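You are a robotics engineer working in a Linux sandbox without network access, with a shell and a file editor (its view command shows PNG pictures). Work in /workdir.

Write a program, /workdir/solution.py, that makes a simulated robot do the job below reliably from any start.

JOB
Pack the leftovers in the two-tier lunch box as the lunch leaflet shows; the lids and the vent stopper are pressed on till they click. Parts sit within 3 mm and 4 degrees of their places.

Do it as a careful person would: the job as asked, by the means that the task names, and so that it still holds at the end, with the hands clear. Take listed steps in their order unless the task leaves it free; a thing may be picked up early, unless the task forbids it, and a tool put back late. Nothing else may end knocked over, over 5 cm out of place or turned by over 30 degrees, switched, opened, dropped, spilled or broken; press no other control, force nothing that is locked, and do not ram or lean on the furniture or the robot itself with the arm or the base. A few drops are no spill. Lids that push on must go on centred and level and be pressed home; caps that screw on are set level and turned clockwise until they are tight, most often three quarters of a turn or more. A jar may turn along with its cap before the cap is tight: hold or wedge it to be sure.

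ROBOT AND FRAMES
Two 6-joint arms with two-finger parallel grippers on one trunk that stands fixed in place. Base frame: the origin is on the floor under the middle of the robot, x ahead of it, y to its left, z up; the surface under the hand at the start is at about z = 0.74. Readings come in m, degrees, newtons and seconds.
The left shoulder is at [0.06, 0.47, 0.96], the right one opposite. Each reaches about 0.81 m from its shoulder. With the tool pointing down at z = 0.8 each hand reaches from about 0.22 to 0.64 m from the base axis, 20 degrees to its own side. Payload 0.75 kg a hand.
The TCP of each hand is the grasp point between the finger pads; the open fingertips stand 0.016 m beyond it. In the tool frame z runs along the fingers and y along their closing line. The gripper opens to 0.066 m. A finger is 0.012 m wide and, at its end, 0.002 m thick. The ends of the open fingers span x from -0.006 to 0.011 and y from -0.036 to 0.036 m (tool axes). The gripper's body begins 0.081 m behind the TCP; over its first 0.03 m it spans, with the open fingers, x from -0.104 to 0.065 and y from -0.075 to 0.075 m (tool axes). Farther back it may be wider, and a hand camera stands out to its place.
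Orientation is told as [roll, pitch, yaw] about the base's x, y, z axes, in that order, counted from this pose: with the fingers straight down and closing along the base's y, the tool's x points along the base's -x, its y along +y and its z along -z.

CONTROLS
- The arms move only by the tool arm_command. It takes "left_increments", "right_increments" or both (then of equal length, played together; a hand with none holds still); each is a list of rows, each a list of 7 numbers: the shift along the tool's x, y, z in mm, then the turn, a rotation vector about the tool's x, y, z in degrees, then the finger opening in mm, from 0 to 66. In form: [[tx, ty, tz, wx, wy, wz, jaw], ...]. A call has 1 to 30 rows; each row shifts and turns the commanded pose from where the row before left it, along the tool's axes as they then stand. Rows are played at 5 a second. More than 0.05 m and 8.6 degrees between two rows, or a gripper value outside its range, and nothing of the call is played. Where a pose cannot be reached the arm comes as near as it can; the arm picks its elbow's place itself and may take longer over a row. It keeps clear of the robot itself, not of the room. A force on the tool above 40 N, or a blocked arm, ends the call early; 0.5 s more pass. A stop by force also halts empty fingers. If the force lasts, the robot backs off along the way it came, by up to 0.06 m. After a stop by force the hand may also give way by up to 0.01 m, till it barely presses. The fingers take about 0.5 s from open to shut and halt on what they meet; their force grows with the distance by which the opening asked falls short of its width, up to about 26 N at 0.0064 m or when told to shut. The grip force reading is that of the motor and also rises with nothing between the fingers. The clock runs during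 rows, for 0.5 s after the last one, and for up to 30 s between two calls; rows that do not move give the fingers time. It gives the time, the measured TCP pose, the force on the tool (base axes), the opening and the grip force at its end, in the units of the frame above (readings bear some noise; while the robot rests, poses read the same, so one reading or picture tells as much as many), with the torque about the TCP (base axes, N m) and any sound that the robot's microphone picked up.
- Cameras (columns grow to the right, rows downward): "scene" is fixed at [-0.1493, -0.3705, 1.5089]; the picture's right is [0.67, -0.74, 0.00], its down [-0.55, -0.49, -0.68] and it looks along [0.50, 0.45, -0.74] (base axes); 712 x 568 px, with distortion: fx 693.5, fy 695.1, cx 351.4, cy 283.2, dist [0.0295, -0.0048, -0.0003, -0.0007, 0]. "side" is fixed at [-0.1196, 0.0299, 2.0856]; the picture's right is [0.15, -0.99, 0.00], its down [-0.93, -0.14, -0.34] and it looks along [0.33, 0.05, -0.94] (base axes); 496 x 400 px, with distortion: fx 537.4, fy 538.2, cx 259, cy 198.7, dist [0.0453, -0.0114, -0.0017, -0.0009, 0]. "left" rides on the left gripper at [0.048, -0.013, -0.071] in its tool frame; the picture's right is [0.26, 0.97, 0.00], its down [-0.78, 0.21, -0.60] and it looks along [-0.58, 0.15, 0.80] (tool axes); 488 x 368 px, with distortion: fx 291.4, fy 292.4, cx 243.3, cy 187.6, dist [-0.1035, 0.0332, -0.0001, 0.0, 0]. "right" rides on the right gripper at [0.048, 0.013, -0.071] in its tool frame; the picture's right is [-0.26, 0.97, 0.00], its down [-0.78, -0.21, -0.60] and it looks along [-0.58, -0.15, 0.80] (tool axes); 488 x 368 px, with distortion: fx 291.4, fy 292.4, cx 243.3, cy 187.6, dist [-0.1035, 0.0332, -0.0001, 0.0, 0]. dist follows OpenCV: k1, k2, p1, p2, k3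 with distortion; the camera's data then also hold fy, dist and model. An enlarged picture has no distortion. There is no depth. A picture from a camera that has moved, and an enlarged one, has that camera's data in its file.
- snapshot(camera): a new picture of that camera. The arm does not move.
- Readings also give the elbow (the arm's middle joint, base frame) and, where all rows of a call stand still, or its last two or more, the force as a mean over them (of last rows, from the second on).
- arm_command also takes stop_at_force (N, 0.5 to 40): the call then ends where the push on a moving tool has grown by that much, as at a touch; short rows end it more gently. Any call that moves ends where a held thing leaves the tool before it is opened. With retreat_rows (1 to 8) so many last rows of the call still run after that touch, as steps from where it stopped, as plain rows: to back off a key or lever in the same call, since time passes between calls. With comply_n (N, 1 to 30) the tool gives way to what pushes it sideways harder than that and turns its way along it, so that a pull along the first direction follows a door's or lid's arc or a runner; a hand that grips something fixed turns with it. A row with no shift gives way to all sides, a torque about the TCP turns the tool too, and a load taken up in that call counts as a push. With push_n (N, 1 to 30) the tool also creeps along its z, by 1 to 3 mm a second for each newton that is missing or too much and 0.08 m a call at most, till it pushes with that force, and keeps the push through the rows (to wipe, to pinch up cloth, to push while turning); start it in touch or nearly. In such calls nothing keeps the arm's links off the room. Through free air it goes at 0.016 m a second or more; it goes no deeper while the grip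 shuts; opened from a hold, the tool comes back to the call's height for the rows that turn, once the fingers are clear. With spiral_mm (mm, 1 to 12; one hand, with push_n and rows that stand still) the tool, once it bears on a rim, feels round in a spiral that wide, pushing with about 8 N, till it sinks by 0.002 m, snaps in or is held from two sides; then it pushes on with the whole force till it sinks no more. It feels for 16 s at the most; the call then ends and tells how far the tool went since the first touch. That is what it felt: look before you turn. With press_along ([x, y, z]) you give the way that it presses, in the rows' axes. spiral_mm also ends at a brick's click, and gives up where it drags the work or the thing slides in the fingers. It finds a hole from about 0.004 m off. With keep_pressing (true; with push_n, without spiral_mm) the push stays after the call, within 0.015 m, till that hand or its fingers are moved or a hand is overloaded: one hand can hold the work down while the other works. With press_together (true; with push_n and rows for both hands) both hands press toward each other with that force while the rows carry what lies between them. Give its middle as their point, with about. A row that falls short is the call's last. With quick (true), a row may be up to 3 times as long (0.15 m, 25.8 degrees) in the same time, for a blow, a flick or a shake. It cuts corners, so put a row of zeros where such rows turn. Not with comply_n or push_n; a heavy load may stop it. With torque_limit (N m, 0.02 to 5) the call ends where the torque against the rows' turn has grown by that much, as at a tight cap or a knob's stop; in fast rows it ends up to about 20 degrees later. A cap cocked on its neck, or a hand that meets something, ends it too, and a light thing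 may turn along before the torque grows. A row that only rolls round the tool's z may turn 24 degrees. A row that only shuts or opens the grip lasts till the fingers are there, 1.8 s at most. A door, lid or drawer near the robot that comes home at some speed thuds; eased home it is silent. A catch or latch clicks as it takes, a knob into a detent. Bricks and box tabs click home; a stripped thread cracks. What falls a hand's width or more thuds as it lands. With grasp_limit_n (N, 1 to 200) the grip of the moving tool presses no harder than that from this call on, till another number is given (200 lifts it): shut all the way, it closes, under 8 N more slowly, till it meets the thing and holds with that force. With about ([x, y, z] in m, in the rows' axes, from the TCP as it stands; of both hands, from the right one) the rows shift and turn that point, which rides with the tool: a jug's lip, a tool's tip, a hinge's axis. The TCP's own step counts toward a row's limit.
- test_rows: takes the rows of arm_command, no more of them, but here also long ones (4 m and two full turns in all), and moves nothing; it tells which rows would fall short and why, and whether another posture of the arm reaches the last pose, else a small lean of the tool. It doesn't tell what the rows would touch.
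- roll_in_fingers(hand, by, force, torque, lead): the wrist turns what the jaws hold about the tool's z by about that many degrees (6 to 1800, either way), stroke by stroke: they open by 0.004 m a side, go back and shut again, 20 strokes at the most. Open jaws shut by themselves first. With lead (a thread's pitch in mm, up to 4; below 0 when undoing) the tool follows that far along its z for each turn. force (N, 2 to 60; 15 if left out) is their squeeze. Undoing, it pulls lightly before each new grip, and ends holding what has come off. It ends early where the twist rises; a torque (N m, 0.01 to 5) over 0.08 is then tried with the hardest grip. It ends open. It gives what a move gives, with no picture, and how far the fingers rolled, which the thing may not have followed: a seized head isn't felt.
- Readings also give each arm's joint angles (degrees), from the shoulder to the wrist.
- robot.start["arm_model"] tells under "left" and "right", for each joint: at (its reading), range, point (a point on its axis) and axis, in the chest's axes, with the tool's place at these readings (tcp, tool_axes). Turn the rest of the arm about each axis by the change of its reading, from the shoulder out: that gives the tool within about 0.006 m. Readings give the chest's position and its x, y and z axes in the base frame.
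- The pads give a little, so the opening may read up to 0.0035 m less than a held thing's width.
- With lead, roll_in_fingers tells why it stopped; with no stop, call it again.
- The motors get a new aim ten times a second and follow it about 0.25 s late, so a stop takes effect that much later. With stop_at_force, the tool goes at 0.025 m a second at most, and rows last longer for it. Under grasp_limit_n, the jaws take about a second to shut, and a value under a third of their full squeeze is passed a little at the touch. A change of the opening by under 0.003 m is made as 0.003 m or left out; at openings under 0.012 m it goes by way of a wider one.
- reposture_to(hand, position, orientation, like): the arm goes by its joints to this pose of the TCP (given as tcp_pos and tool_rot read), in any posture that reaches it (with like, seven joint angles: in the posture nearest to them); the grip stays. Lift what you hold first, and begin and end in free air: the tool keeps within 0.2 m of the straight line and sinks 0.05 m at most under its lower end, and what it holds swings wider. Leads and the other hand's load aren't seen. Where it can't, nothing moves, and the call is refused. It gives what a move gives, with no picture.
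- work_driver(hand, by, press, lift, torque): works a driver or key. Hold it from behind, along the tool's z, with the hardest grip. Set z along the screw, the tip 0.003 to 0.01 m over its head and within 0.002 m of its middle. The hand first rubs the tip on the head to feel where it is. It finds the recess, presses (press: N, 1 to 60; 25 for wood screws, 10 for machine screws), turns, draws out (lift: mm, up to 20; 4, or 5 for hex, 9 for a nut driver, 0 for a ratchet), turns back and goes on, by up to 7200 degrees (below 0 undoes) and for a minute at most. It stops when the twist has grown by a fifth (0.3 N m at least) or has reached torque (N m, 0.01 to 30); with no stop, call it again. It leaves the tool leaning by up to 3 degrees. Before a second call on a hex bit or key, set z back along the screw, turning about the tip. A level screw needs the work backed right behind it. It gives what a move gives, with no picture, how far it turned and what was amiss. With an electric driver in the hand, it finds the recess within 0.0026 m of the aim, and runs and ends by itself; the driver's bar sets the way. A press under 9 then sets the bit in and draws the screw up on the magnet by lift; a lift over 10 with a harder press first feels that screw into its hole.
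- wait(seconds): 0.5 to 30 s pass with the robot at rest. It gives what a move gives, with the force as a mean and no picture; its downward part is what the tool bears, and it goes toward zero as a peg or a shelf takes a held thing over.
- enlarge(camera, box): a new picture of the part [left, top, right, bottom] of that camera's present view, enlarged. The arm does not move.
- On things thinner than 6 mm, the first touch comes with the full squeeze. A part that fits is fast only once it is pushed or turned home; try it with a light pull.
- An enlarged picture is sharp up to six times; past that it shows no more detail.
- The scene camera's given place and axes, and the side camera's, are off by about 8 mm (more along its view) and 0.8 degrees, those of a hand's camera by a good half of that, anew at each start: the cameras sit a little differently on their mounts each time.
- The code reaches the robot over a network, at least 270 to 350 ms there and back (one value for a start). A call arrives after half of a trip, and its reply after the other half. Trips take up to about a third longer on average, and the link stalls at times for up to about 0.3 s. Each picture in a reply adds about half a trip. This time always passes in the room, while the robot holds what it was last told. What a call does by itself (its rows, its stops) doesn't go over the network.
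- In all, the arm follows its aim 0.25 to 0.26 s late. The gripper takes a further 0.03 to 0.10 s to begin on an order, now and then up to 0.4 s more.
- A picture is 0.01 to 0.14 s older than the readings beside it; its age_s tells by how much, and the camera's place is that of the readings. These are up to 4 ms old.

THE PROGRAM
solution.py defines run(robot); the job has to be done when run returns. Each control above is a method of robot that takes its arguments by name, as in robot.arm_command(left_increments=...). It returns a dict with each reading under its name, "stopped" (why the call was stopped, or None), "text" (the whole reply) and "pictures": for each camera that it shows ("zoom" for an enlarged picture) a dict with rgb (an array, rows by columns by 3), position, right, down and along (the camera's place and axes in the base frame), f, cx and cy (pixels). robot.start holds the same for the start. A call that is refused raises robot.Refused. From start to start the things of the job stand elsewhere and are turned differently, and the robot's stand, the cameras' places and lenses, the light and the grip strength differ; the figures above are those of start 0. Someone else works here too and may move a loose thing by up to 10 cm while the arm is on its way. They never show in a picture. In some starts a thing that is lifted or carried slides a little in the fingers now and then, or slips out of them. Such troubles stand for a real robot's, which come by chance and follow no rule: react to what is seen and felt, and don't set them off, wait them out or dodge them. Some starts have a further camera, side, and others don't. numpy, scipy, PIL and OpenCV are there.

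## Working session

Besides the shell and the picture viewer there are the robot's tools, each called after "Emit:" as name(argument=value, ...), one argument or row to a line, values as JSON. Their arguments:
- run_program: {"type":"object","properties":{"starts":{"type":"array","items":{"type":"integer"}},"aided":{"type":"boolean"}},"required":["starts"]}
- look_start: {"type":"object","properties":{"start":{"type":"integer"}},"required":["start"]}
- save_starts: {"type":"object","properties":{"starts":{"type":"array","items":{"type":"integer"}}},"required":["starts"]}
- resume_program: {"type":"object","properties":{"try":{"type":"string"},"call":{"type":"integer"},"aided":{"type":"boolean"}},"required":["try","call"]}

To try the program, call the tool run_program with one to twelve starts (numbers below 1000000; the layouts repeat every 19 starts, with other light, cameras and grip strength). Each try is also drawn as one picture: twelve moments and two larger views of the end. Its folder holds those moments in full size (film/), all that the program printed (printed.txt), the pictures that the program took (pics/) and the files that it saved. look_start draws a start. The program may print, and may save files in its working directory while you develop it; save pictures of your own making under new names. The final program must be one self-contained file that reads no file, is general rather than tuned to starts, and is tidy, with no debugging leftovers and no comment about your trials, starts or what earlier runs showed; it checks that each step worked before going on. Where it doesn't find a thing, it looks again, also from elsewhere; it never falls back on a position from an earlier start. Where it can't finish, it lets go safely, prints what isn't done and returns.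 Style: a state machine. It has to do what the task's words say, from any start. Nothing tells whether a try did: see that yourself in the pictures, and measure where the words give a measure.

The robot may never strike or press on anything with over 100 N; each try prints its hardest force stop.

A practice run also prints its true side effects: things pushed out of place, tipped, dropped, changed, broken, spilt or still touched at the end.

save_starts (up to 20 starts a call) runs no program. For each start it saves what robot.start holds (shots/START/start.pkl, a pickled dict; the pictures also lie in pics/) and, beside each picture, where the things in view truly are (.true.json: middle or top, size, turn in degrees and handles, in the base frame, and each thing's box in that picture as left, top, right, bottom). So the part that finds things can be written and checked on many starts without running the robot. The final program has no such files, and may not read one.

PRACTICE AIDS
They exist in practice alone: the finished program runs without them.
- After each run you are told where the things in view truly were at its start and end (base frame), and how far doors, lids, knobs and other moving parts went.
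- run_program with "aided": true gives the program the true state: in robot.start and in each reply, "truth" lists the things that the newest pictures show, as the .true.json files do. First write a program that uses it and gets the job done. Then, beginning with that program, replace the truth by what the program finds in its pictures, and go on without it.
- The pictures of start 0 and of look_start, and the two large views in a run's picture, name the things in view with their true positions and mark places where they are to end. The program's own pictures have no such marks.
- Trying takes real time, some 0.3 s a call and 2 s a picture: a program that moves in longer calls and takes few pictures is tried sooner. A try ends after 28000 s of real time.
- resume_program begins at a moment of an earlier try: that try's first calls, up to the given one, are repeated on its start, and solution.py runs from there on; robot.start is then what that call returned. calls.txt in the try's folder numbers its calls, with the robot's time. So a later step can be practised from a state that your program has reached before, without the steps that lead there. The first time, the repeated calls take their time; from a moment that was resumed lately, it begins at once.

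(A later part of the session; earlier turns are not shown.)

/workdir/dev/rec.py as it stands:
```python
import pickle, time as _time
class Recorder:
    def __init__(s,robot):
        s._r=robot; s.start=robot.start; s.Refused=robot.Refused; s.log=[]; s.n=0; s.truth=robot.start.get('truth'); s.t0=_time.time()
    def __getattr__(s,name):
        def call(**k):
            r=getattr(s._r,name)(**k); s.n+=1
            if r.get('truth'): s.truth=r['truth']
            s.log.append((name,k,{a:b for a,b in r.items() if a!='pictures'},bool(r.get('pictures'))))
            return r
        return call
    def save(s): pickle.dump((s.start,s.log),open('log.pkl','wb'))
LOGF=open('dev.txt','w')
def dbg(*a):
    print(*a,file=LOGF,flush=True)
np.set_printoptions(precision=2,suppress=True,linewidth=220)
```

Emit:
run_program(
  starts=[2,4,7,9,11,18],
  aided=true,
)

```text
start 2: the program ran to its end; ended at 497 s after 282 calls; force stops 0; side effects: none; picture: runs/008_start2/film.png
truly, at the start (base frame, m): lower lunch box tier middle [0.365, 0.08, 0.767], turned -83.0 degrees; upper lunch box tier middle [0.426, 0.32, 0.771], turned -90.0 degrees; divider middle [0.27, 0.463, 0.762], turned -90.0 degrees; leftover chicken piece middle [0.233, -0.105, 0.755], turned -95.0 degrees; leftover spinach clump middle [0.306, -0.088, 0.752], turned -90.0 degrees; rice ball middle [0.306, -0.222, 0.76], turned -90.0 degrees; sauce pot middle [0.384, -0.088, 0.757], turned -90.0 degrees; fluted cup middle [0.463, -0.09, 0.755], turned -90.0 degrees; small plum middle [0.463, -0.234, 0.759], turned -90.0 degrees; divider middle [0.537, 0.509, 0.75], turned -169.0 degrees; leftover chicken piece middle [0.233, -0.21, 0.755], turned -85.0 degrees; leftover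 spinach clump middle [0.306, -0.156, 0.752], turned -10.0 degrees; rice ball middle [0.306, -0.292, 0.76], turned -10.0 degrees; sauce pot middle [0.384, -0.156, 0.757], turned -90.0 degrees; fluted cup middle [0.555, -0.253, 0.751], turned 74.0 degrees; small plum middle [0.463, -0.296, 0.759], turned -90.0 degrees
truly, at the end (base frame, m): lower lunch box tier middle [0.365, 0.08, 0.767], turned -83.0 degrees; upper lunch box tier middle [0.426, 0.32, 0.771], turned -90.0 degrees; divider middle [0.27, 0.463, 0.762], turned -90.0 degrees; leftover chicken piece middle [0.233, -0.105, 0.755], turned -95.0 degrees; leftover spinach clump middle [0.278, -0.075, 0.752], turned -92.0 degrees; rice ball middle [0.306, -0.222, 0.76], turned -90.0 degrees; sauce pot middle [0.384, -0.088, 0.757], turned -90.0 degrees; fluted cup middle [0.463, -0.09, 0.755], turned -90.0 degrees; small plum middle [0.463, -0.234, 0.759], turned -90.0 degrees; divider middle [0.537, 0.509, 0.75], turned -169.0 degrees; leftover chicken piece middle [0.233, -0.21, 0.755], turned -85.0 degrees; leftover spinach clump middle [0.306, -0.156, 0.752], turned -10.0 degrees; rice ball middle [0.306, -0.292, 0.76], turned -10.0 degrees; sauce pot middle [0.384, -0.156, 0.757], turned -90.0 degrees; fluted cup middle [0.555, -0.253, 0.751], turned 74.0 degrees; small plum middle [0.463, -0.296, 0.759], turned -90.0 degrees

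start 4: the program ran to its end; ended at 490 s after 286 calls; force stops 0; side effects: none; picture: runs/008_start4/film.png
truly, at the start (base frame, m): lower lunch box tier middle [0.329, 0.091, 0.767], turned -90.0 degrees; upper lunch box tier middle [0.426, 0.32, 0.771], turned -90.0 degrees; divider middle [0.27, 0.463, 0.762], turned -90.0 degrees; leftover chicken piece middle [0.233, -0.105, 0.755], turned -95.0 degrees; leftover spinach clump middle [0.306, -0.088, 0.752], turned -90.0 degrees; rice ball middle [0.306, -0.222, 0.76], turned -90.0 degrees; sauce pot middle [0.44, -0.075, 0.757], turned 167.0 degrees; fluted cup middle [0.545, -0.19, 0.751], turned -80.0 degrees; small plum middle [0.444, -0.24, 0.759], turned 9.0 degrees; divider middle [0.426, 0.463, 0.762], turned -90.0 degrees; leftover chicken piece middle [0.233, -0.21, 0.755], turned -85.0 degrees; leftover spinach clump middle [0.29, -0.151, 0.752], turned -163.0 degrees; rice ball middle [0.306, -0.292, 0.76], turned -10.0 degrees; sauce pot middle [0.4, -0.16, 0.757], turned 37.0 degrees; fluted cup middle [0.646, -0.241, 0.751], turned -9.0 degrees; small plum middle [0.463, -0.296, 0.759], turned -90.0 degrees
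truly, at the end (base frame, m): lower lunch box tier middle [0.329, 0.091, 0.767], turned -90.0 degrees; upper lunch box tier middle [0.426, 0.32, 0.771], turned -90.0 degrees; divider middle [0.27, 0.463, 0.762], turned -90.0 degrees; leftover chicken piece middle [0.233, -0.105, 0.755], turned -95.0 degrees; leftover spinach clump middle [0.306, -0.088, 0.752], turned -90.0 degrees; rice ball middle [0.306, -0.222, 0.76], turned -90.0 degrees; sauce pot middle [0.44, -0.075, 0.757], turned 167.0 degrees; fluted cup middle [0.545, -0.19, 0.751], turned -80.0 degrees; small plum middle [0.444, -0.24, 0.759], turned 9.0 degrees; divider middle [0.426, 0.463, 0.762], turned -90.0 degrees; leftover chicken piece middle [0.233, -0.21, 0.755], turned -85.0 degrees; leftover spinach clump middle [0.29, -0.151, 0.752], turned -163.0 degrees; rice ball middle [0.306, -0.292, 0.76], turned -10.0 degrees; sauce pot middle [0.4, -0.16, 0.757], turned 37.0 degrees; fluted cup middle [0.646, -0.241, 0.751], turned -9.0 degrees; small plum middle [0.463, -0.296, 0.759], turned -90.0 degrees

start 7: the program ran to its end; ended at 490 s after 282 calls; force stops 0; side effects: none; picture: runs/008_start7/film.png
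truly, at the start (base frame, m): lower lunch box tier middle [0.43, 0.223, 0.767], turned -94.0 degrees; upper lunch box tier middle [0.476, 0.47, 0.771], turned -90.0 degrees; divider middle [0.32, 0.613, 0.762], turned -90.0 degrees; leftover chicken piece middle [0.283, 0.045, 0.755], turned -95.0 degrees; leftover spinach clump middle [0.356, 0.062, 0.752], turned -90.0 degrees; rice ball middle [0.356, -0.072, 0.76], turned -90.0 degrees; sauce pot middle [0.434, 0.062, 0.757], turned -90.0 degrees; fluted cup middle [0.513, 0.06, 0.755], turned -90.0 degrees; small plum middle [0.513, -0.084, 0.759], turned -90.0 degrees; divider middle [0.466, 0.624, 0.762], turned -106.0 degrees; leftover chicken piece middle [0.283, -0.06, 0.755], turned -85.0 degrees; leftover spinach clump middle [0.384, 0.015, 0.752], turned -8.0 degrees; rice ball middle [0.334, -0.146, 0.76], turned -157.0 degrees; sauce pot middle [0.434, -0.006, 0.757], turned -90.0 degrees; fluted cup middle [0.513, -0.014, 0.755], turned -90.0 degrees; small plum middle [0.513, -0.146, 0.759], turned -90.0 degrees
truly, at the end (base frame, m): lower lunch box tier middle [0.43, 0.223, 0.767], turned -94.0 degrees; upper lunch box tier middle [0.476, 0.47, 0.771], turned -90.0 degrees; divider middle [0.32, 0.613, 0.762], turned -90.0 degrees; leftover chicken piece middle [0.283, 0.045, 0.755], turned -95.0 degrees; leftover spinach clump middle [0.356, 0.062, 0.752], turned -90.0 degrees; rice ball middle [0.356, -0.072, 0.76], turned -90.0 degrees; sauce pot middle [0.434, 0.062, 0.757], turned -90.0 degrees; fluted cup middle [0.513, 0.06, 0.755], turned -90.0 degrees; small plum middle [0.513, -0.084, 0.759], turned -90.0 degrees; divider middle [0.466, 0.624, 0.762], turned -106.0 degrees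; leftover chicken piece middle [0.283, -0.06, 0.755], turned -85.0 degrees; leftover spinach clump middle [0.384, 0.015, 0.752], turned -8.0 degrees; rice ball middle [0.334, -0.146, 0.76], turned -157.0 degrees; sauce pot middle [0.434, -0.006, 0.757], turned -90.0 degrees; fluted cup middle [0.513, -0.014, 0.755], turned -90.0 degrees; small plum middle [0.513, -0.146, 0.759], turned -90.0 degrees

start 9: the program ran to its end; ended at 502 s after 289 calls; force stops 0; side effects: none; picture: runs/008_start9/film.png
truly, at the start (base frame, m): lower lunch box tier middle [0.385, 0.106, 0.767], turned -178.0 degrees; upper lunch box tier middle [0.426, 0.32, 0.771], turned -90.0 degrees; divider middle [0.27, 0.463, 0.762], turned -90.0 degrees; leftover chicken piece middle [0.227, -0.098, 0.755], turned -99.0 degrees; leftover spinach clump middle [0.301, -0.086, 0.752], turned -94.0 degrees; rice ball middle [0.291, -0.22, 0.76], turned -94.0 degrees; sauce pot middle [0.372, -0.073, 0.757], turned 157.0 degrees; fluted cup middle [0.451, -0.186, 0.755], turned -112.0 degrees; small plum middle [0.446, -0.244, 0.759], turned -94.0 degrees; divider middle [0.426, 0.463, 0.762], turned -90.0 degrees; leftover chicken piece middle [0.219, -0.202, 0.755], turned -89.0 degrees; leftover spinach clump middle [0.319, -0.149, 0.752], turned -162.0 degrees; rice ball middle [0.285, -0.29, 0.76], turned -14.0 degrees; sauce pot middle [0.373, -0.16, 0.757], turned -94.0 degrees; fluted cup middle [0.562, -0.223, 0.751], turned 48.0 degrees; small plum middle [0.441, -0.306, 0.759], turned -94.0 degrees
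truly, at the end (base frame, m): lower lunch box tier middle [0.385, 0.106, 0.767], turned -178.0 degrees; upper lunch box tier middle [0.426, 0.32, 0.771], turned -90.0 degrees; divider middle [0.27, 0.463, 0.762], turned -90.0 degrees; leftover chicken piece middle [0.227, -0.098, 0.755], turned -99.0 degrees; leftover spinach clump middle [0.301, -0.086, 0.752], turned -94.0 degrees; rice ball middle [0.291, -0.22, 0.76], turned -94.0 degrees; sauce pot middle [0.372, -0.073, 0.757], turned 157.0 degrees; fluted cup middle [0.451, -0.186, 0.755], turned -112.0 degrees; small plum middle [0.446, -0.244, 0.759], turned -94.0 degrees; divider middle [0.426, 0.463, 0.762], turned -90.0 degrees; leftover chicken piece middle [0.219, -0.202, 0.755], turned -89.0 degrees; leftover spinach clump middle [0.319, -0.149, 0.752], turned -162.0 degrees; rice ball middle [0.285, -0.29, 0.76], turned -14.0 degrees; sauce pot middle [0.373, -0.16, 0.757], turned -94.0 degrees; fluted cup middle [0.562, -0.223, 0.751], turned 48.0 degrees; small plum middle [0.441, -0.306, 0.759], turned -94.0 degrees

start 11: the program ran to its end; ended at 523 s after 295 calls; force stops 0; side effects: none; picture: runs/008_start11/film.png
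truly, at the start (base frame, m): lower lunch box tier middle [0.473, 0.085, 0.767], turned -96.0 degrees; upper lunch box tier middle [0.526, 0.32, 0.771], turned -90.0 degrees; divider middle [0.37, 0.463, 0.762], turned -90.0 degrees; leftover chicken piece middle [0.333, -0.105, 0.755], turned -95.0 degrees; leftover spinach clump middle [0.406, -0.088, 0.752], turned -90.0 degrees; rice ball middle [0.406, -0.222, 0.76], turned -90.0 degrees; sauce pot middle [0.462, -0.081, 0.757], turned -33.0 degrees; fluted cup middle [0.637, -0.203, 0.751], turned 77.0 degrees; small plum middle [0.563, -0.234, 0.759], turned -90.0 degrees; divider middle [0.526, 0.463, 0.762], turned -90.0 degrees; leftover chicken piece middle [0.333, -0.21, 0.755], turned -85.0 degrees; leftover spinach clump middle [0.406, -0.156, 0.752], turned -10.0 degrees; rice ball middle [0.406, -0.292, 0.76], turned -10.0 degrees; sauce pot middle [0.484, -0.156, 0.757], turned -90.0 degrees; fluted cup middle [0.563, -0.164, 0.755], turned -90.0 degrees; small plum middle [0.569, -0.318, 0.759], turned -134.0 degrees
truly, at the end (base frame, m): lower lunch box tier middle [0.473, 0.085, 0.767], turned -96.0 degrees; upper lunch box tier middle [0.526, 0.32, 0.771], turned -90.0 degrees; divider middle [0.37, 0.463, 0.762], turned -90.0 degrees; leftover chicken piece middle [0.333, -0.105, 0.755], turned -95.0 degrees; leftover spinach clump middle [0.406, -0.088, 0.752], turned -90.0 degrees; rice ball middle [0.406, -0.222, 0.76], turned -90.0 degrees; sauce pot middle [0.462, -0.081, 0.757], turned -33.0 degrees; fluted cup middle [0.637, -0.203, 0.751], turned 77.0 degrees; small plum middle [0.563, -0.234, 0.759], turned -90.0 degrees; divider middle [0.526, 0.463, 0.762], turned -90.0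 degrees; leftover chicken piece middle [0.333, -0.21, 0.755], turned -85.0 degrees; leftover spinach clump middle [0.406, -0.156, 0.752], turned -10.0 degrees; rice ball middle [0.406, -0.292, 0.76], turned -10.0 degrees; sauce pot middle [0.484, -0.156, 0.757], turned -90.0 degrees; fluted cup middle [0.563, -0.164, 0.755], turned -90.0 degrees; small plum middle [0.569, -0.318, 0.759], turned -134.0 degrees

start 18: the program ran to its end; ended at 491 s after 284 calls; force stops 0; side effects: none; picture: runs/008_start18/film.png
truly, at the start (base frame, m): lower lunch box tier middle [0.329, 0.049, 0.767], turned 5.0 degrees; upper lunch box tier middle [0.476, 0.27, 0.771], turned -90.0 degrees; divider middle [0.32, 0.413, 0.762], turned -90.0 degrees; leftover chicken piece middle [0.273, -0.149, 0.755], turned -97.0 degrees; leftover spinach clump middle [0.347, -0.135, 0.752], turned -92.0 degrees; rice ball middle [0.343, -0.269, 0.76], turned -92.0 degrees; sauce pot middle [0.424, -0.115, 0.757], turned -68.0 degrees; fluted cup middle [0.499, -0.197, 0.755], turned 23.0 degrees; small plum middle [0.499, -0.285, 0.759], turned -92.0 degrees; divider middle [0.476, 0.413, 0.762], turned -90.0 degrees; leftover chicken piece middle [0.27, -0.254, 0.755], turned -87.0 degrees; leftover spinach clump middle [0.33, -0.207, 0.752], turned 75.0 degrees; rice ball middle [0.341, -0.338, 0.76], turned -12.0 degrees; sauce pot middle [0.423, -0.205, 0.757], turned -92.0 degrees; fluted cup middle [0.611, -0.311, 0.751], turned -142.0 degrees; small plum middle [0.497, -0.347, 0.759], turned -92.0 degrees
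truly, at the end (base frame, m): lower lunch box tier middle [0.329, 0.049, 0.767], turned 5.0 degrees; upper lunch box tier middle [0.476, 0.27, 0.771], turned -90.0 degrees; divider middle [0.32, 0.413, 0.762], turned -90.0 degrees; leftover chicken piece middle [0.273, -0.149, 0.755], turned -97.0 degrees; leftover spinach clump middle [0.347, -0.135, 0.752], turned -92.0 degrees; rice ball middle [0.343, -0.269, 0.76], turned -92.0 degrees; sauce pot middle [0.424, -0.115, 0.757], turned -68.0 degrees; fluted cup middle [0.499, -0.197, 0.755], turned 23.0 degrees; small plum middle [0.499, -0.285, 0.759], turned -92.0 degrees; divider middle [0.476, 0.413, 0.762], turned -90.0 degrees; leftover chicken piece middle [0.27, -0.254, 0.755], turned -87.0 degrees; leftover spinach clump middle [0.33, -0.207, 0.752], turned 75.0 degrees; rice ball middle [0.341, -0.338, 0.76], turned -12.0 degrees; sauce pot middle [0.423, -0.205, 0.757], turned -92.0 degrees; fluted cup middle [0.611, -0.311, 0.751], turned -142.0 degrees; small plum middle [0.497, -0.347, 0.759], turned -92.0 degrees
```

```bash
cd /workdir; cat runs/008_start2/dev.txt | tr -s ' '; grep -h int runs/008*/dev.txt
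```

```text
left move [-0.3 -0.5 -1.1] [-0.09 -0. 0.03] [-0.15 -2.2 -0.75 -0.2 -0.15 -0.2 0.16 -0.41 0. 0.22 0.18 0.2 ]
left move [-0.2 0.2 -0.8] [-0. -0. -0.] [-0.15 -2.2 -0.75 -0.2 -0.23 -0.2 0.17 -0.42 0.09 0.22 0.18 0.2 ]
left move [-0.1 -0.1 1.3] [-0.26 0.15 -0.1 ] [-0.15 -2.25 -0.75 -0.08 -0.19 -0.2 0.12 -0.42 0.07 0.22 0.18 0.08]
left move [-0.7 0.4 -1.9] [0.19 0.6 0.03] [-0.16 -2.12 -0.71 -0.08 -0.19 -0.18 0.12 -0.42 0.07 0.22 0.26 0.08]
left move [-0.7 0.6 -2.6] [0.5 0.38 0.04] [-0.16 -1.92 -0.71 -0.15 -0.15 -0.1 0.16 -0.42 0.11 0.22 0.26 0.08]
left move [-1.3 0.3 -1.4] [ 0.35 0.35 -0.14] [-0.09 -1.82 -0.71 -0.15 -0.1 -0.1 0.16 -0.42 0.14 0.17 0.26 0.13]
left move [ 0.3 -0.4 -1. ] [-0.1 0.2 -0.18] [-0.09 -1.82 -0.72 -0.07 -0.1 -0.22 0.12 -0.37 0.14 0.17 0.21 0.13]
left move [-0.1 0.2 3.2] [-0.3 -0.4 -0.05] [-0.07 -1.97 -0.72 -0.12 -0.1 -0.22 0.12 -0.37 0.1 0.17 0.21 0.13]
left far [ 0.85 1.59 -1.1 ] [0.21 0.18 0.09] settle 6 1.29
left down [-0.54 0.29 -0.3 ] [0.21 0.32 0.21] settle 5 0.39
left small [ 0.45 -0.99 0.66] [-0.06 0.02 0.01] settle 3 0.25
left far [ 0.64 -1.26 1.9 ] [-0.19 -0.27 0.23] settle 6 0.81
left down [-0.06 -1.36 0.4 ] [-0.38 -0.15 0.03] settle 5 0.26
left small [ 0.32 0.17 -0.2 ] [ 0.01 -0.03 0.02] settle 3 0.27
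left far [ 0.87 -0.11 -1.6 ] [ 0.16 -0.3 0.04] settle 4 0.24
left down [ 0.07 0.79 -0.8 ] [0.03 0.03 0.12] settle 6 0.42
left small [0.01 0.18 0.81] [-0.05 0.09 0.21] settle 6 1.53
left far [0.63 0.21 0.3 ] [-0.11 0.23 0.14] settle 1 0.39
left down [ 0.13 -1.09 0.1 ] [-0.17 -0.18 -0.27] settle 4 0.31
left small [ 0.17 -0.65 0.28] [-0.16 -0.28 0.03] settle 3 0.36
left far [0.64 1.27 0.6 ] [-0.01 -0.03 0.07] settle 3 0.27
left down [-0.26 0.37 0.1 ] [0.26 0.14 0.12] settle 6 1.59
left small [-1.76 1.81 -0.98] [0.17 0.34 0.14] settle 6 0.61
left far [-0.13 0.26 1. ] [-0.01 0. 0.11] settle 6 0.71
left down [-0.93 0.76 -0.1 ] [ 0.22 0.22 -0.1 ] settle 3 0.36
left small [-0.44 1.13 0.09] [ 0.44 0.21 -0.02] settle 6 0.91
[[-0.2 -2.73 -0.51 -0.03 -0.3 -0.32]
 [-0.07 -0.54 0.43 0.05 0.41 0.01]]
right move [-0.5 0.2 -1.6] [-0.28 0.4 0. ] [-0.15 -2.2 -0.87 -0.2 -0.07 -0.2 0.18 -0.28 0. 0.2 0.3 0.25]
right move [0.4 0.2 0. ] [-0.1 -0.17 -0.25] [-0.15 -2.2 -0.87 -0.24 -0.07 -0.06 0.19 -0.25 -0.03 0.2 0.3 0.25]
right move [ 0.1 -0.2 -0.8] [ 0.09 0.05 -0.1 ] [-0.15 -2.2 -0.87 -0.2 -0.15 -0.06 0.17 -0.25 0.03 0.2 0.3 0.23]
right move [-1.3 0.3 0.4] [0.09 0.1 0.17] [-0.13 -2.2 -0.66 -0.16 -0.15 -0.11 0.17 -0.38 0.03 0.2 0.24 0.23]
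right move [-0.6 -0.3 -0.7] [-0. 0.1 -0.12] [-0.13 -2.2 -0.66 -0.12 -0.19 -0.06 0.17 -0.4 0.12 0.2 0.24 0.23]
right move [ 32.2 -37.1 -7.6] [-2.08 -1.9 47.19] [-0.37 -2.2 -0.9 -0.12 -0.19 -0.3 0.17 -0.16 0.12 0.44 0.48 0.23]
right move [ 23.6 -155.4 -18.3] [-2.78 -0.2 47.6 ] [-0.61 -2.44 -0.9 -0.12 -0.43 -0.3 0.17 -0.16 0.36 0.2 0.48 -0.01]
right far [ 14.35 -48.62 -7.6 ] [-2.07 -1.5 47.72] settle 6 67.38
right down [ 33.55 -41.82 12.5 ] [-3.38 -5.47 48.82] settle 6 65.48
right small [ 28.04 -14.67 5.56] [-1.88 -7.35 46.73] settle 6 64.27
right far [ 46.78 -54.14 -1.6 ] [ 0.64 -10.45 38.62] settle 6 48.08
right down [60.88 17.26 -5.5 ] [ 1.24 -1.82 42.15] settle 6 55.79
right small [29.83 32.79 5.89] [ 1.53 1.23 37.51] settle 6 80.79
right far [-123.54 -62.99 -3.6 ] [-8.23 7.36 35.78] settle 6 123.94
right down [-92.04 -84.19 -19.6 ] [-7.7 8.02 30.99] settle 6 96.71
right small [-75.83 -43.34 -32.79] [-0.12 10.3 23.34] settle 6 87.27
right far [ 9.18 -29.21 -23.8 ] [ 1.63 4.52 50.18] settle 6 49.33
right down [ 49.98 -46.71 70.4 ] [-0.01 -8.32 31.04] settle 6 86.25
right small [-34.48 11.37 -91.39] [ 5.39 11.17 26.3 ] settle 6 80.81
right far [ -9.32 -101.02 -15.3 ] [-11.32 -0.59 17.34] settle 6 76.11
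right down [ 49.78 -20.22 -8.8 ] [-4.54 1.04 21.83] settle 6 53.59
right small [ 16.74 -1.6 -11.1 ] [-4.72 -1.44 18.16] settle 6 26.5
right far [ 23.94 -29.35 -18.5 ] [ 6.02 1.67 47. ] settle 6 73.52
right down [31.74 16.75 -8.6 ] [ 1.63 -5.03 8.69] settle 6 57.83
right small [-29.37 -19.74 -17.8 ] [ 1.21 0.23 -1.34] settle 6 35.93
[[-12.95 -4.02 -1.17 -13.31 -5.62 -47.57]
 [ -6.85 0.07 6.16 -0.35 1.05 -1.57]]
int out of reach
int out of reach
```

```bash
cd /workdir && ls && cat build.sh && cat src/10_geometry.py
```

```text
__pycache__
build.sh
dev
pics
runs
shots
solution.py
src
start0
w
#!/bin/bash
cd /workdir; cat src/*.py > w/lib.py
if [ -n "$1" ]; then cat w/lib.py dev/rec.py "$@" > solution.py; else cp w/lib.py solution.py; fi
python3 -m py_compile solution.py
"""Packs the two-tier lunch box in the order of the lunch leaflet."""
import cv2
import numpy as np
from scipy import ndimage
from scipy.optimize import least_squares
from scipy.spatial.transform import Rotation

MM = 0.001
DEG = np.pi / 180
TABLE_Z = 0.74
UP = np.array([0.0, 0.0, 1.0])
TOOL_DOWN = np.diag([-1.0, 1.0, -1.0])


# ---------------------------------------------------------------- geometry

def turn(rotvec):
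    return cv2.Rodrigues(np.asarray(rotvec, float))[0]


def rotvec_of(rotation):
    return Rotation.from_matrix(rotation).as_rotvec()


def pose(position=(0, 0, 0), rotation=None):
    out = np.eye(4)
    out[:3, 3] = position
    if rotation is not None:
        out[:3, :3] = rotation
    return out


def flat_pose(x, y, z, yaw=0.0):
    return pose((x, y, z), turn(UP * yaw))


def small_pose(twist):
    return pose(twist[:3], turn(twist[3:6]))


def inverse(a):
    return pose(-a[:3, :3].T @ a[:3, 3], a[:3, :3].T)


def apply(a, points):
    return np.asarray(points) @ a[:3, :3].T + a[:3, 3]


def shifted(a, offset):
    return pose(a[:3, 3] + offset, a[:3, :3])


def raised(a, height):
    return shifted(a, UP * height)


def blend(a, b, share):
    spin = rotvec_of(b[:3, :3] @ a[:3, :3].T)
    return pose(a[:3, 3] + share * (b[:3, 3] - a[:3, 3]), turn(spin * share) @ a[:3, :3])


def difference(a, b):
    """Shift and turn, in base axes, that lead from pose a to pose b."""
    return np.r_[b[:3, 3] - a[:3, 3], rotvec_of(b[:3, :3] @ a[:3, :3].T)]


def yaw_of(a):
    return np.arctan2(a[1, 0], a[0, 0])


def tilt_of(a):
    return np.arccos(min(1.0, abs(a[2, 2])))


def wrap(angle, period=2 * np.pi):
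    return (angle + period / 2) % period - period / 2


def nearest_rotation(matrix):
    u, _, vt = np.linalg.svd(matrix)
    return u @ vt


def norm(vector):
    return float(np.linalg.norm(vector))


def tool_rotation(yaw=0.0, pitch=0.0, roll=0.0):
    """Fingers down, leaned by roll and pitch, then turned about the vertical."""
    return Rotation.from_euler("xyz", [roll, pitch, yaw]).as_matrix() @ TOOL_DOWN


def angles_of(rotation):
    return Rotation.from_matrix(rotation @ TOOL_DOWN).as_euler("xyz", degrees=True)
```

```bash
cd /workdir && cat src/20_arm.py && cat dev/rec.py && cat dev/e1.py
```

```text
# ---------------------------------------------------------------- arms

class Interrupted(Exception):
    """A move ended before its last row."""


class Arm:
    """One arm: its kinematics, the errors of its readings and the play of its joints.

    Poses are true poses in the base frame, that is, corrected by the calibration.
    """

    JOINTS = [0, 1, 3, 4, 5, 6]
    LINK_MASSES = (0.8, 0.3, 0.4, 0.15, 0.6)
    LEVERS = np.array([0.5, 0.5, 0.35, 0.2, 0.2, 0.06])
    # Spread of the calibration: joint zeros, sag per N m, camera shift, camera turn.
    ERROR_SPREAD = np.r_[[2.5 * DEG] * 6, 0.15 * DEG, 0.2 * DEG, 1.0 * DEG, 1.0 * DEG,
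                         [4 * MM] * 3, [0.5 * DEG] * 3]

    def __init__(self, robot, side):
        self.robot, self.side = robot, side
        start = robot.start
        model = start["arm_model"][side]
        chest = np.array(start["chest position"])
        self.zero = np.radians(model["at"])[self.JOINTS]
        self.limits = np.radians(model["range"])[self.JOINTS]
        self.points = np.array(model["point"])[self.JOINTS] + chest
        axes = np.array(model["axis"])[self.JOINTS]
        self.axes = axes / np.linalg.norm(axes, axis=1)[:, None]
        self.home = pose(np.array(model["tcp"]) + chest, nearest_rotation(np.array(model["tool_axes"]).T))
        self.shoulder = self.points[1]
        self.error = np.zeros(len(self.ERROR_SPREAD))
        # How far the command must lead each joint to move it down (row 0) or up (row 1).
        self.lead = np.radians([[-0.15, -2.2, -0.85, -0.2, -0.15, -0.2], [0.15, -0.4, 0.0, 0.2, 0.3, 0.2]])
        self.jaw = 66.0
        self.take(start)
        self.mount = inverse(self.read) @ camera_pose(start["pictures"][side])
        self.command = self.read

    # -- kinematics

    def chain(self, q):
        """Tool pose, and a point and the direction of each joint's axis."""
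        frame = np.eye(4)
        points, axes = np.empty((6, 3)), np.empty((6, 3))
        for i in range(6):
            points[i] = apply(frame, self.points[i])
            axes[i] = frame[:3, :3] @ self.axes[i]
            spin = turn(self.axes[i] * (q[i] - self.zero[i]))
            frame = frame @ pose(self.points[i] - spin @ self.points[i], spin)
        return frame @ self.home, points, axes

    def jacobian(self, q):
        tool, points, axes = self.chain(q)
        return tool, np.vstack([np.cross(axes, tool[:3, 3] - points).T, axes.T])

    def solve(self, target, seed):
        """Joint angles near seed for a tool pose, or None where there are none."""
        q = np.array(seed, float)
        for _ in range(40):
            tool, jacobian = self.jacobian(q)
            miss = difference(tool, target)
            if np.abs(miss).max() < 1e-6:
                return q
            step = np.linalg.solve(jacobian.T @ jacobian + 1e-7 * np.eye(6), jacobian.T @ miss)
            q += step * min(1.0, 0.4 / np.abs(step).max())
        return None

    def gravity(self, q):
        """Torque of the arm's weight on the shoulder, elbow, forearm and wrist."""
        tool, points, axes = self.chain(q)
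        centres = np.vstack([(points[1:5] + points[2:6]) / 2, apply(tool, (-0.01, 0, -0.11))])
        weights = -9.81 * np.outer(self.LINK_MASSES, UP)
        torque = [np.cross(centres[j - 1:] - points[j], weights[j - 1:]).sum(0) @ axes[j] for j in range(1, 5)]
        return np.array(torque) - (7.0, 3.3, 0.0, 0.0)

    @staticmethod
    def joint_error(error, gravity):
        return error[:6] + np.r_[0.0, error[6:10] * gravity, 0.0]

    def true_tool(self, q):
        return self.chain(q + self.joint_error(self.error, self.gravity(q)))[0]

    def true_camera(self, q, gravity, error):
        return self.chain(q + self.joint_error(error, gravity))[0] @ self.mount @ small_pose(error[10:])

    def joints_for(self, target, seed):
        """Readings at which the tool truly has the pose target, or None."""
        q = self.solve(target, seed)
        return None if q is None else q - self.joint_error(self.error, self.gravity(q))

    def take(self, reply):
        side = self.side
        self.read = pose(reply[side + "_tcp_pos"], tool_rotation(*np.radians(reply[side + "_tool_rot"])[::-1]))
        angles = np.radians(reply[side + "_joint angles"])[self.JOINTS]
        solved = self.solve(self.read, angles)
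        self.q = solved if solved is not None and np.abs(solved - angles).max() < 2 * DEG else angles
        self.gap = reply[side + "_finger_gap"]
        self.force = np.array(reply[side + "_ft_force"])
        self.text = reply["text"]

    @property
    def tool(self):
        return self.true_tool(self.q)

    # -- moving

    def play(self, commands, jaws, **options):
        """Plays a list of commanded poses, one row each."""
        for first in range(0, len(commands), 30):
            rows = []
            for command, jaw in list(zip(commands, jaws))[first:first + 30]:
                step = inverse(self.command) @ command
                rows.append([float(v) for v in (*step[:3, 3] / MM, *rotvec_of(step[:3, :3]) / DEG, jaw)])
                self.command = command
            reply = self.robot.arm_command(**{self.side + "_increments": rows}, **options)
            self.take(reply)
            if reply["stopped"]:
                raise Interrupted(reply["stopped"])

    def follow(self, path, still=0.1 * MM, rest=1, **options):
        """Moves through joint readings, leading each joint across its play."""
        before, commands = self.q, []
        sense = np.zeros(6, int)
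        for q in path:
            moving = np.abs(q - before) * self.LEVERS > still
            sense = np.where(moving, np.sign(q - before), sense).astype(int)
            before = np.where(moving, q, before)
            aim = q + np.where(sense == 0, self.lead.mean(0), np.where(sense > 0, self.lead[1], self.lead[0]))
            command = self.chain(aim)[0]
            last = commands[-1] if commands else self.command
            gap = difference(last, command)
            parts = int(max(norm(gap[:3]) / 0.048, norm(gap[3:]) / (8.3 * DEG))) + 1
            commands += [blend(last, command, (i + 1) / parts) for i in range(parts)]
        commands += commands[-1:] * rest
        self.play(commands, [self.jaw] * len(commands), **options)
        return sense, aim - self.q

    def learn_play(self, sense, lead, gain):
        for joint in np.nonzero(sense)[0]:
            row = int(sense[joint] > 0)
            self.lead[row, joint] += gain * np.clip(lead[joint] - self.lead[row, joint], -0.6 * DEG, 0.6 * DEG)

    def line(self, targets, step, spin=7.5 * DEG):
        """Joint readings along straight lines through targets, easing into the last."""
        path, here, q = [], self.tool, self.q
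        for index, target in enumerate(targets):
            gap = difference(here, target)
            count = int(max(norm(gap[:3]) / step, norm(gap[3:]) / spin)) + 1
            shares = np.arange(1, count + 1) / count
            if index == len(targets) - 1 and count > 1:
                shares = np.r_[shares[:-1], 1 - 0.45 / count, 1 - 0.15 / count, 1.0]
            for share in shares:
                q = self.joints_for(blend(here, target, share), q)
                if q is None:
                    raise Interrupted("out of reach")
                path.append(q)
            here = target
        return path

    def move(self, *targets, step=30 * MM, **options):
        sense, lead = self.follow(self.line(targets, step), **options)
        self.learn_play(sense, lead, 0.4)

    def settle(self, target, tolerance=0.5 * MM, tries=6):
        """Corrects what friction has left of the error; returns the rest of it."""
        goal = self.joints_for(target, self.q)
        for attempt in range(tries + 1):
            miss = difference(self.tool, target)
            size = max(norm(miss[:3]), 0.08 * norm(miss[3:]))
            if size < tolerance or attempt == tries:
                return size
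            sense, lead = self.follow([goal], still=0.4 * tolerance)
            self.learn_play(sense, lead, 0.7)

    def reposture(self, target):
        """Moves by the joints; this also makes the commanded pose known again."""
        command = self.chain(self.joints_for(target, self.q) + self.lead.mean(0))[0]
        self.take(self.robot.reposture_to(hand=self.side, position=command[:3, 3].tolist(),
                                          orientation=angles_of(command[:3, :3]).tolist()))
        self.command = command

    def fingers(self, opening, rows=2, **options):
        self.jaw = float(np.clip(opening / MM, 0, 66))
        self.play([self.command] * rows, [self.jaw] * rows, **options)


def camera_pose(picture):
    axes = np.column_stack([picture["right"], picture["down"], picture["along"]])
    return pose(picture["position"], nearest_rotation(axes))
import pickle, time as _time
class Recorder:
    def __init__(s,robot):
        s._r=robot; s.start=robot.start; s.Refused=robot.Refused; s.log=[]; s.n=0; s.truth=robot.start.get('truth'); s.t0=_time.time()
    def __getattr__(s,name):
        def call(**k):
            r=getattr(s._r,name)(**k); s.n+=1
            if r.get('truth'): s.truth=r['truth']
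            s.log.append((name,k,{a:b for a,b in r.items() if a!='pictures'},bool(r.get('pictures'))))
            return r
        return call
    def save(s): pickle.dump((s.start,s.log),open('log.pkl','wb'))
LOGF=open('dev.txt','w')
def dbg(*a):
    print(*a,file=LOGF,flush=True)
np.set_printoptions(precision=2,suppress=True,linewidth=220)
def run(robot):
    robot=Recorder(robot)
    try: exp(robot)
    finally: robot.save()
def exp(robot):
    A={s:Arm(robot,s) for s in ('left','right')}
    FULL=[0,0,488,368]
    def P(x,y,z,yaw=0,pitch=0,roll=0): return pose((x,y,z),tool_rotation(yaw*DEG,pitch*DEG,roll*DEG))
    for s,sg in(('left',1),('right',-1)):
        A[s].reposture(P(0.28,0.5*sg,1.12,0,10))
    robot.snapshot(camera='scene')
    tr=robot.truth; lo=[t for t in tr if t['name'].startswith('lower')][0]['centre']; up=[t for t in tr if t['name'].startswith('upper')][0]['centre']
    dx,dy=up[0]-.426,up[1]-.37
    views={'left':[P(lo[0]-.04,max(lo[1],.1),1.0,0,20),P(lo[0]-.02,max(lo[1],.08),.92,-60,15),P(lo[0]-.05,max(lo[1],.1),.95,60,10),P(.35+dx,.42+dy,1.02,0,20),P(.33+dx,.40+dy,.92,-90,20),P(.28+dx,.38+dy,.90,45,5,10),P(.27,.03,.95,-90,5),P(.33,.18,1.05,0,-10)],
      'right':[P(.35+dx,-.2+min(dy,0),1.0,0,20),P(.33+dx,-.18+min(dy,0),.92,60,15),P(.33,-.15,.95,-60,10),P(.48,-.25,1.02,0,20),P(.3,-.06,.93,90,10),P(.42,-.2,.90,-90,15,5),P(.28,-.25,.88,45,5,-10)]}
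    rng=np.random.default_rng(1)
    for s,a in A.items():
        for v in views[s]:
            try:
                a.move(v); d=difference(a.tool,v); dbg(s,'move',d[:3]*1e3,d[3:]/DEG,a.lead.ravel()/DEG)
            except Interrupted as e: dbg('int',e); a.reposture(a.tool); continue
            robot.enlarge(camera=s,box=FULL)
        for it in range(6):
            v=P(rng.uniform(.28,.42),rng.uniform(.06,.25)*(1 if s=='left' else -1),.9,rng.uniform(-60,60),rng.uniform(-10,10),rng.uniform(-10,10))
            try:
                for name,t,st in (('far',v,30),('down',raised(v,-.04),8),('small',shifted(raised(v,-.04),rng.normal(size=3)*.002),8)):
                    a.move(t,step=st*MM); d=difference(a.tool,t); n=robot.n; e=a.settle(t,0.4*MM); dbg(s,name,d[:3]*1e3,d[3:]/DEG,'settle',robot.n-n,round(e*1e3,2))
                a.move(v)
            except Interrupted as e: dbg('int',e); a.reposture(a.tool)
        dbg(a.lead/DEG)
        for jaw in (0,66):
            a.fingers(jaw*MM); robot.enlarge(camera=s,box=[110,70,380,270])
        a.move(P(0.28,0.5*(1 if s=='left' else -1),1.12,0,10))
```

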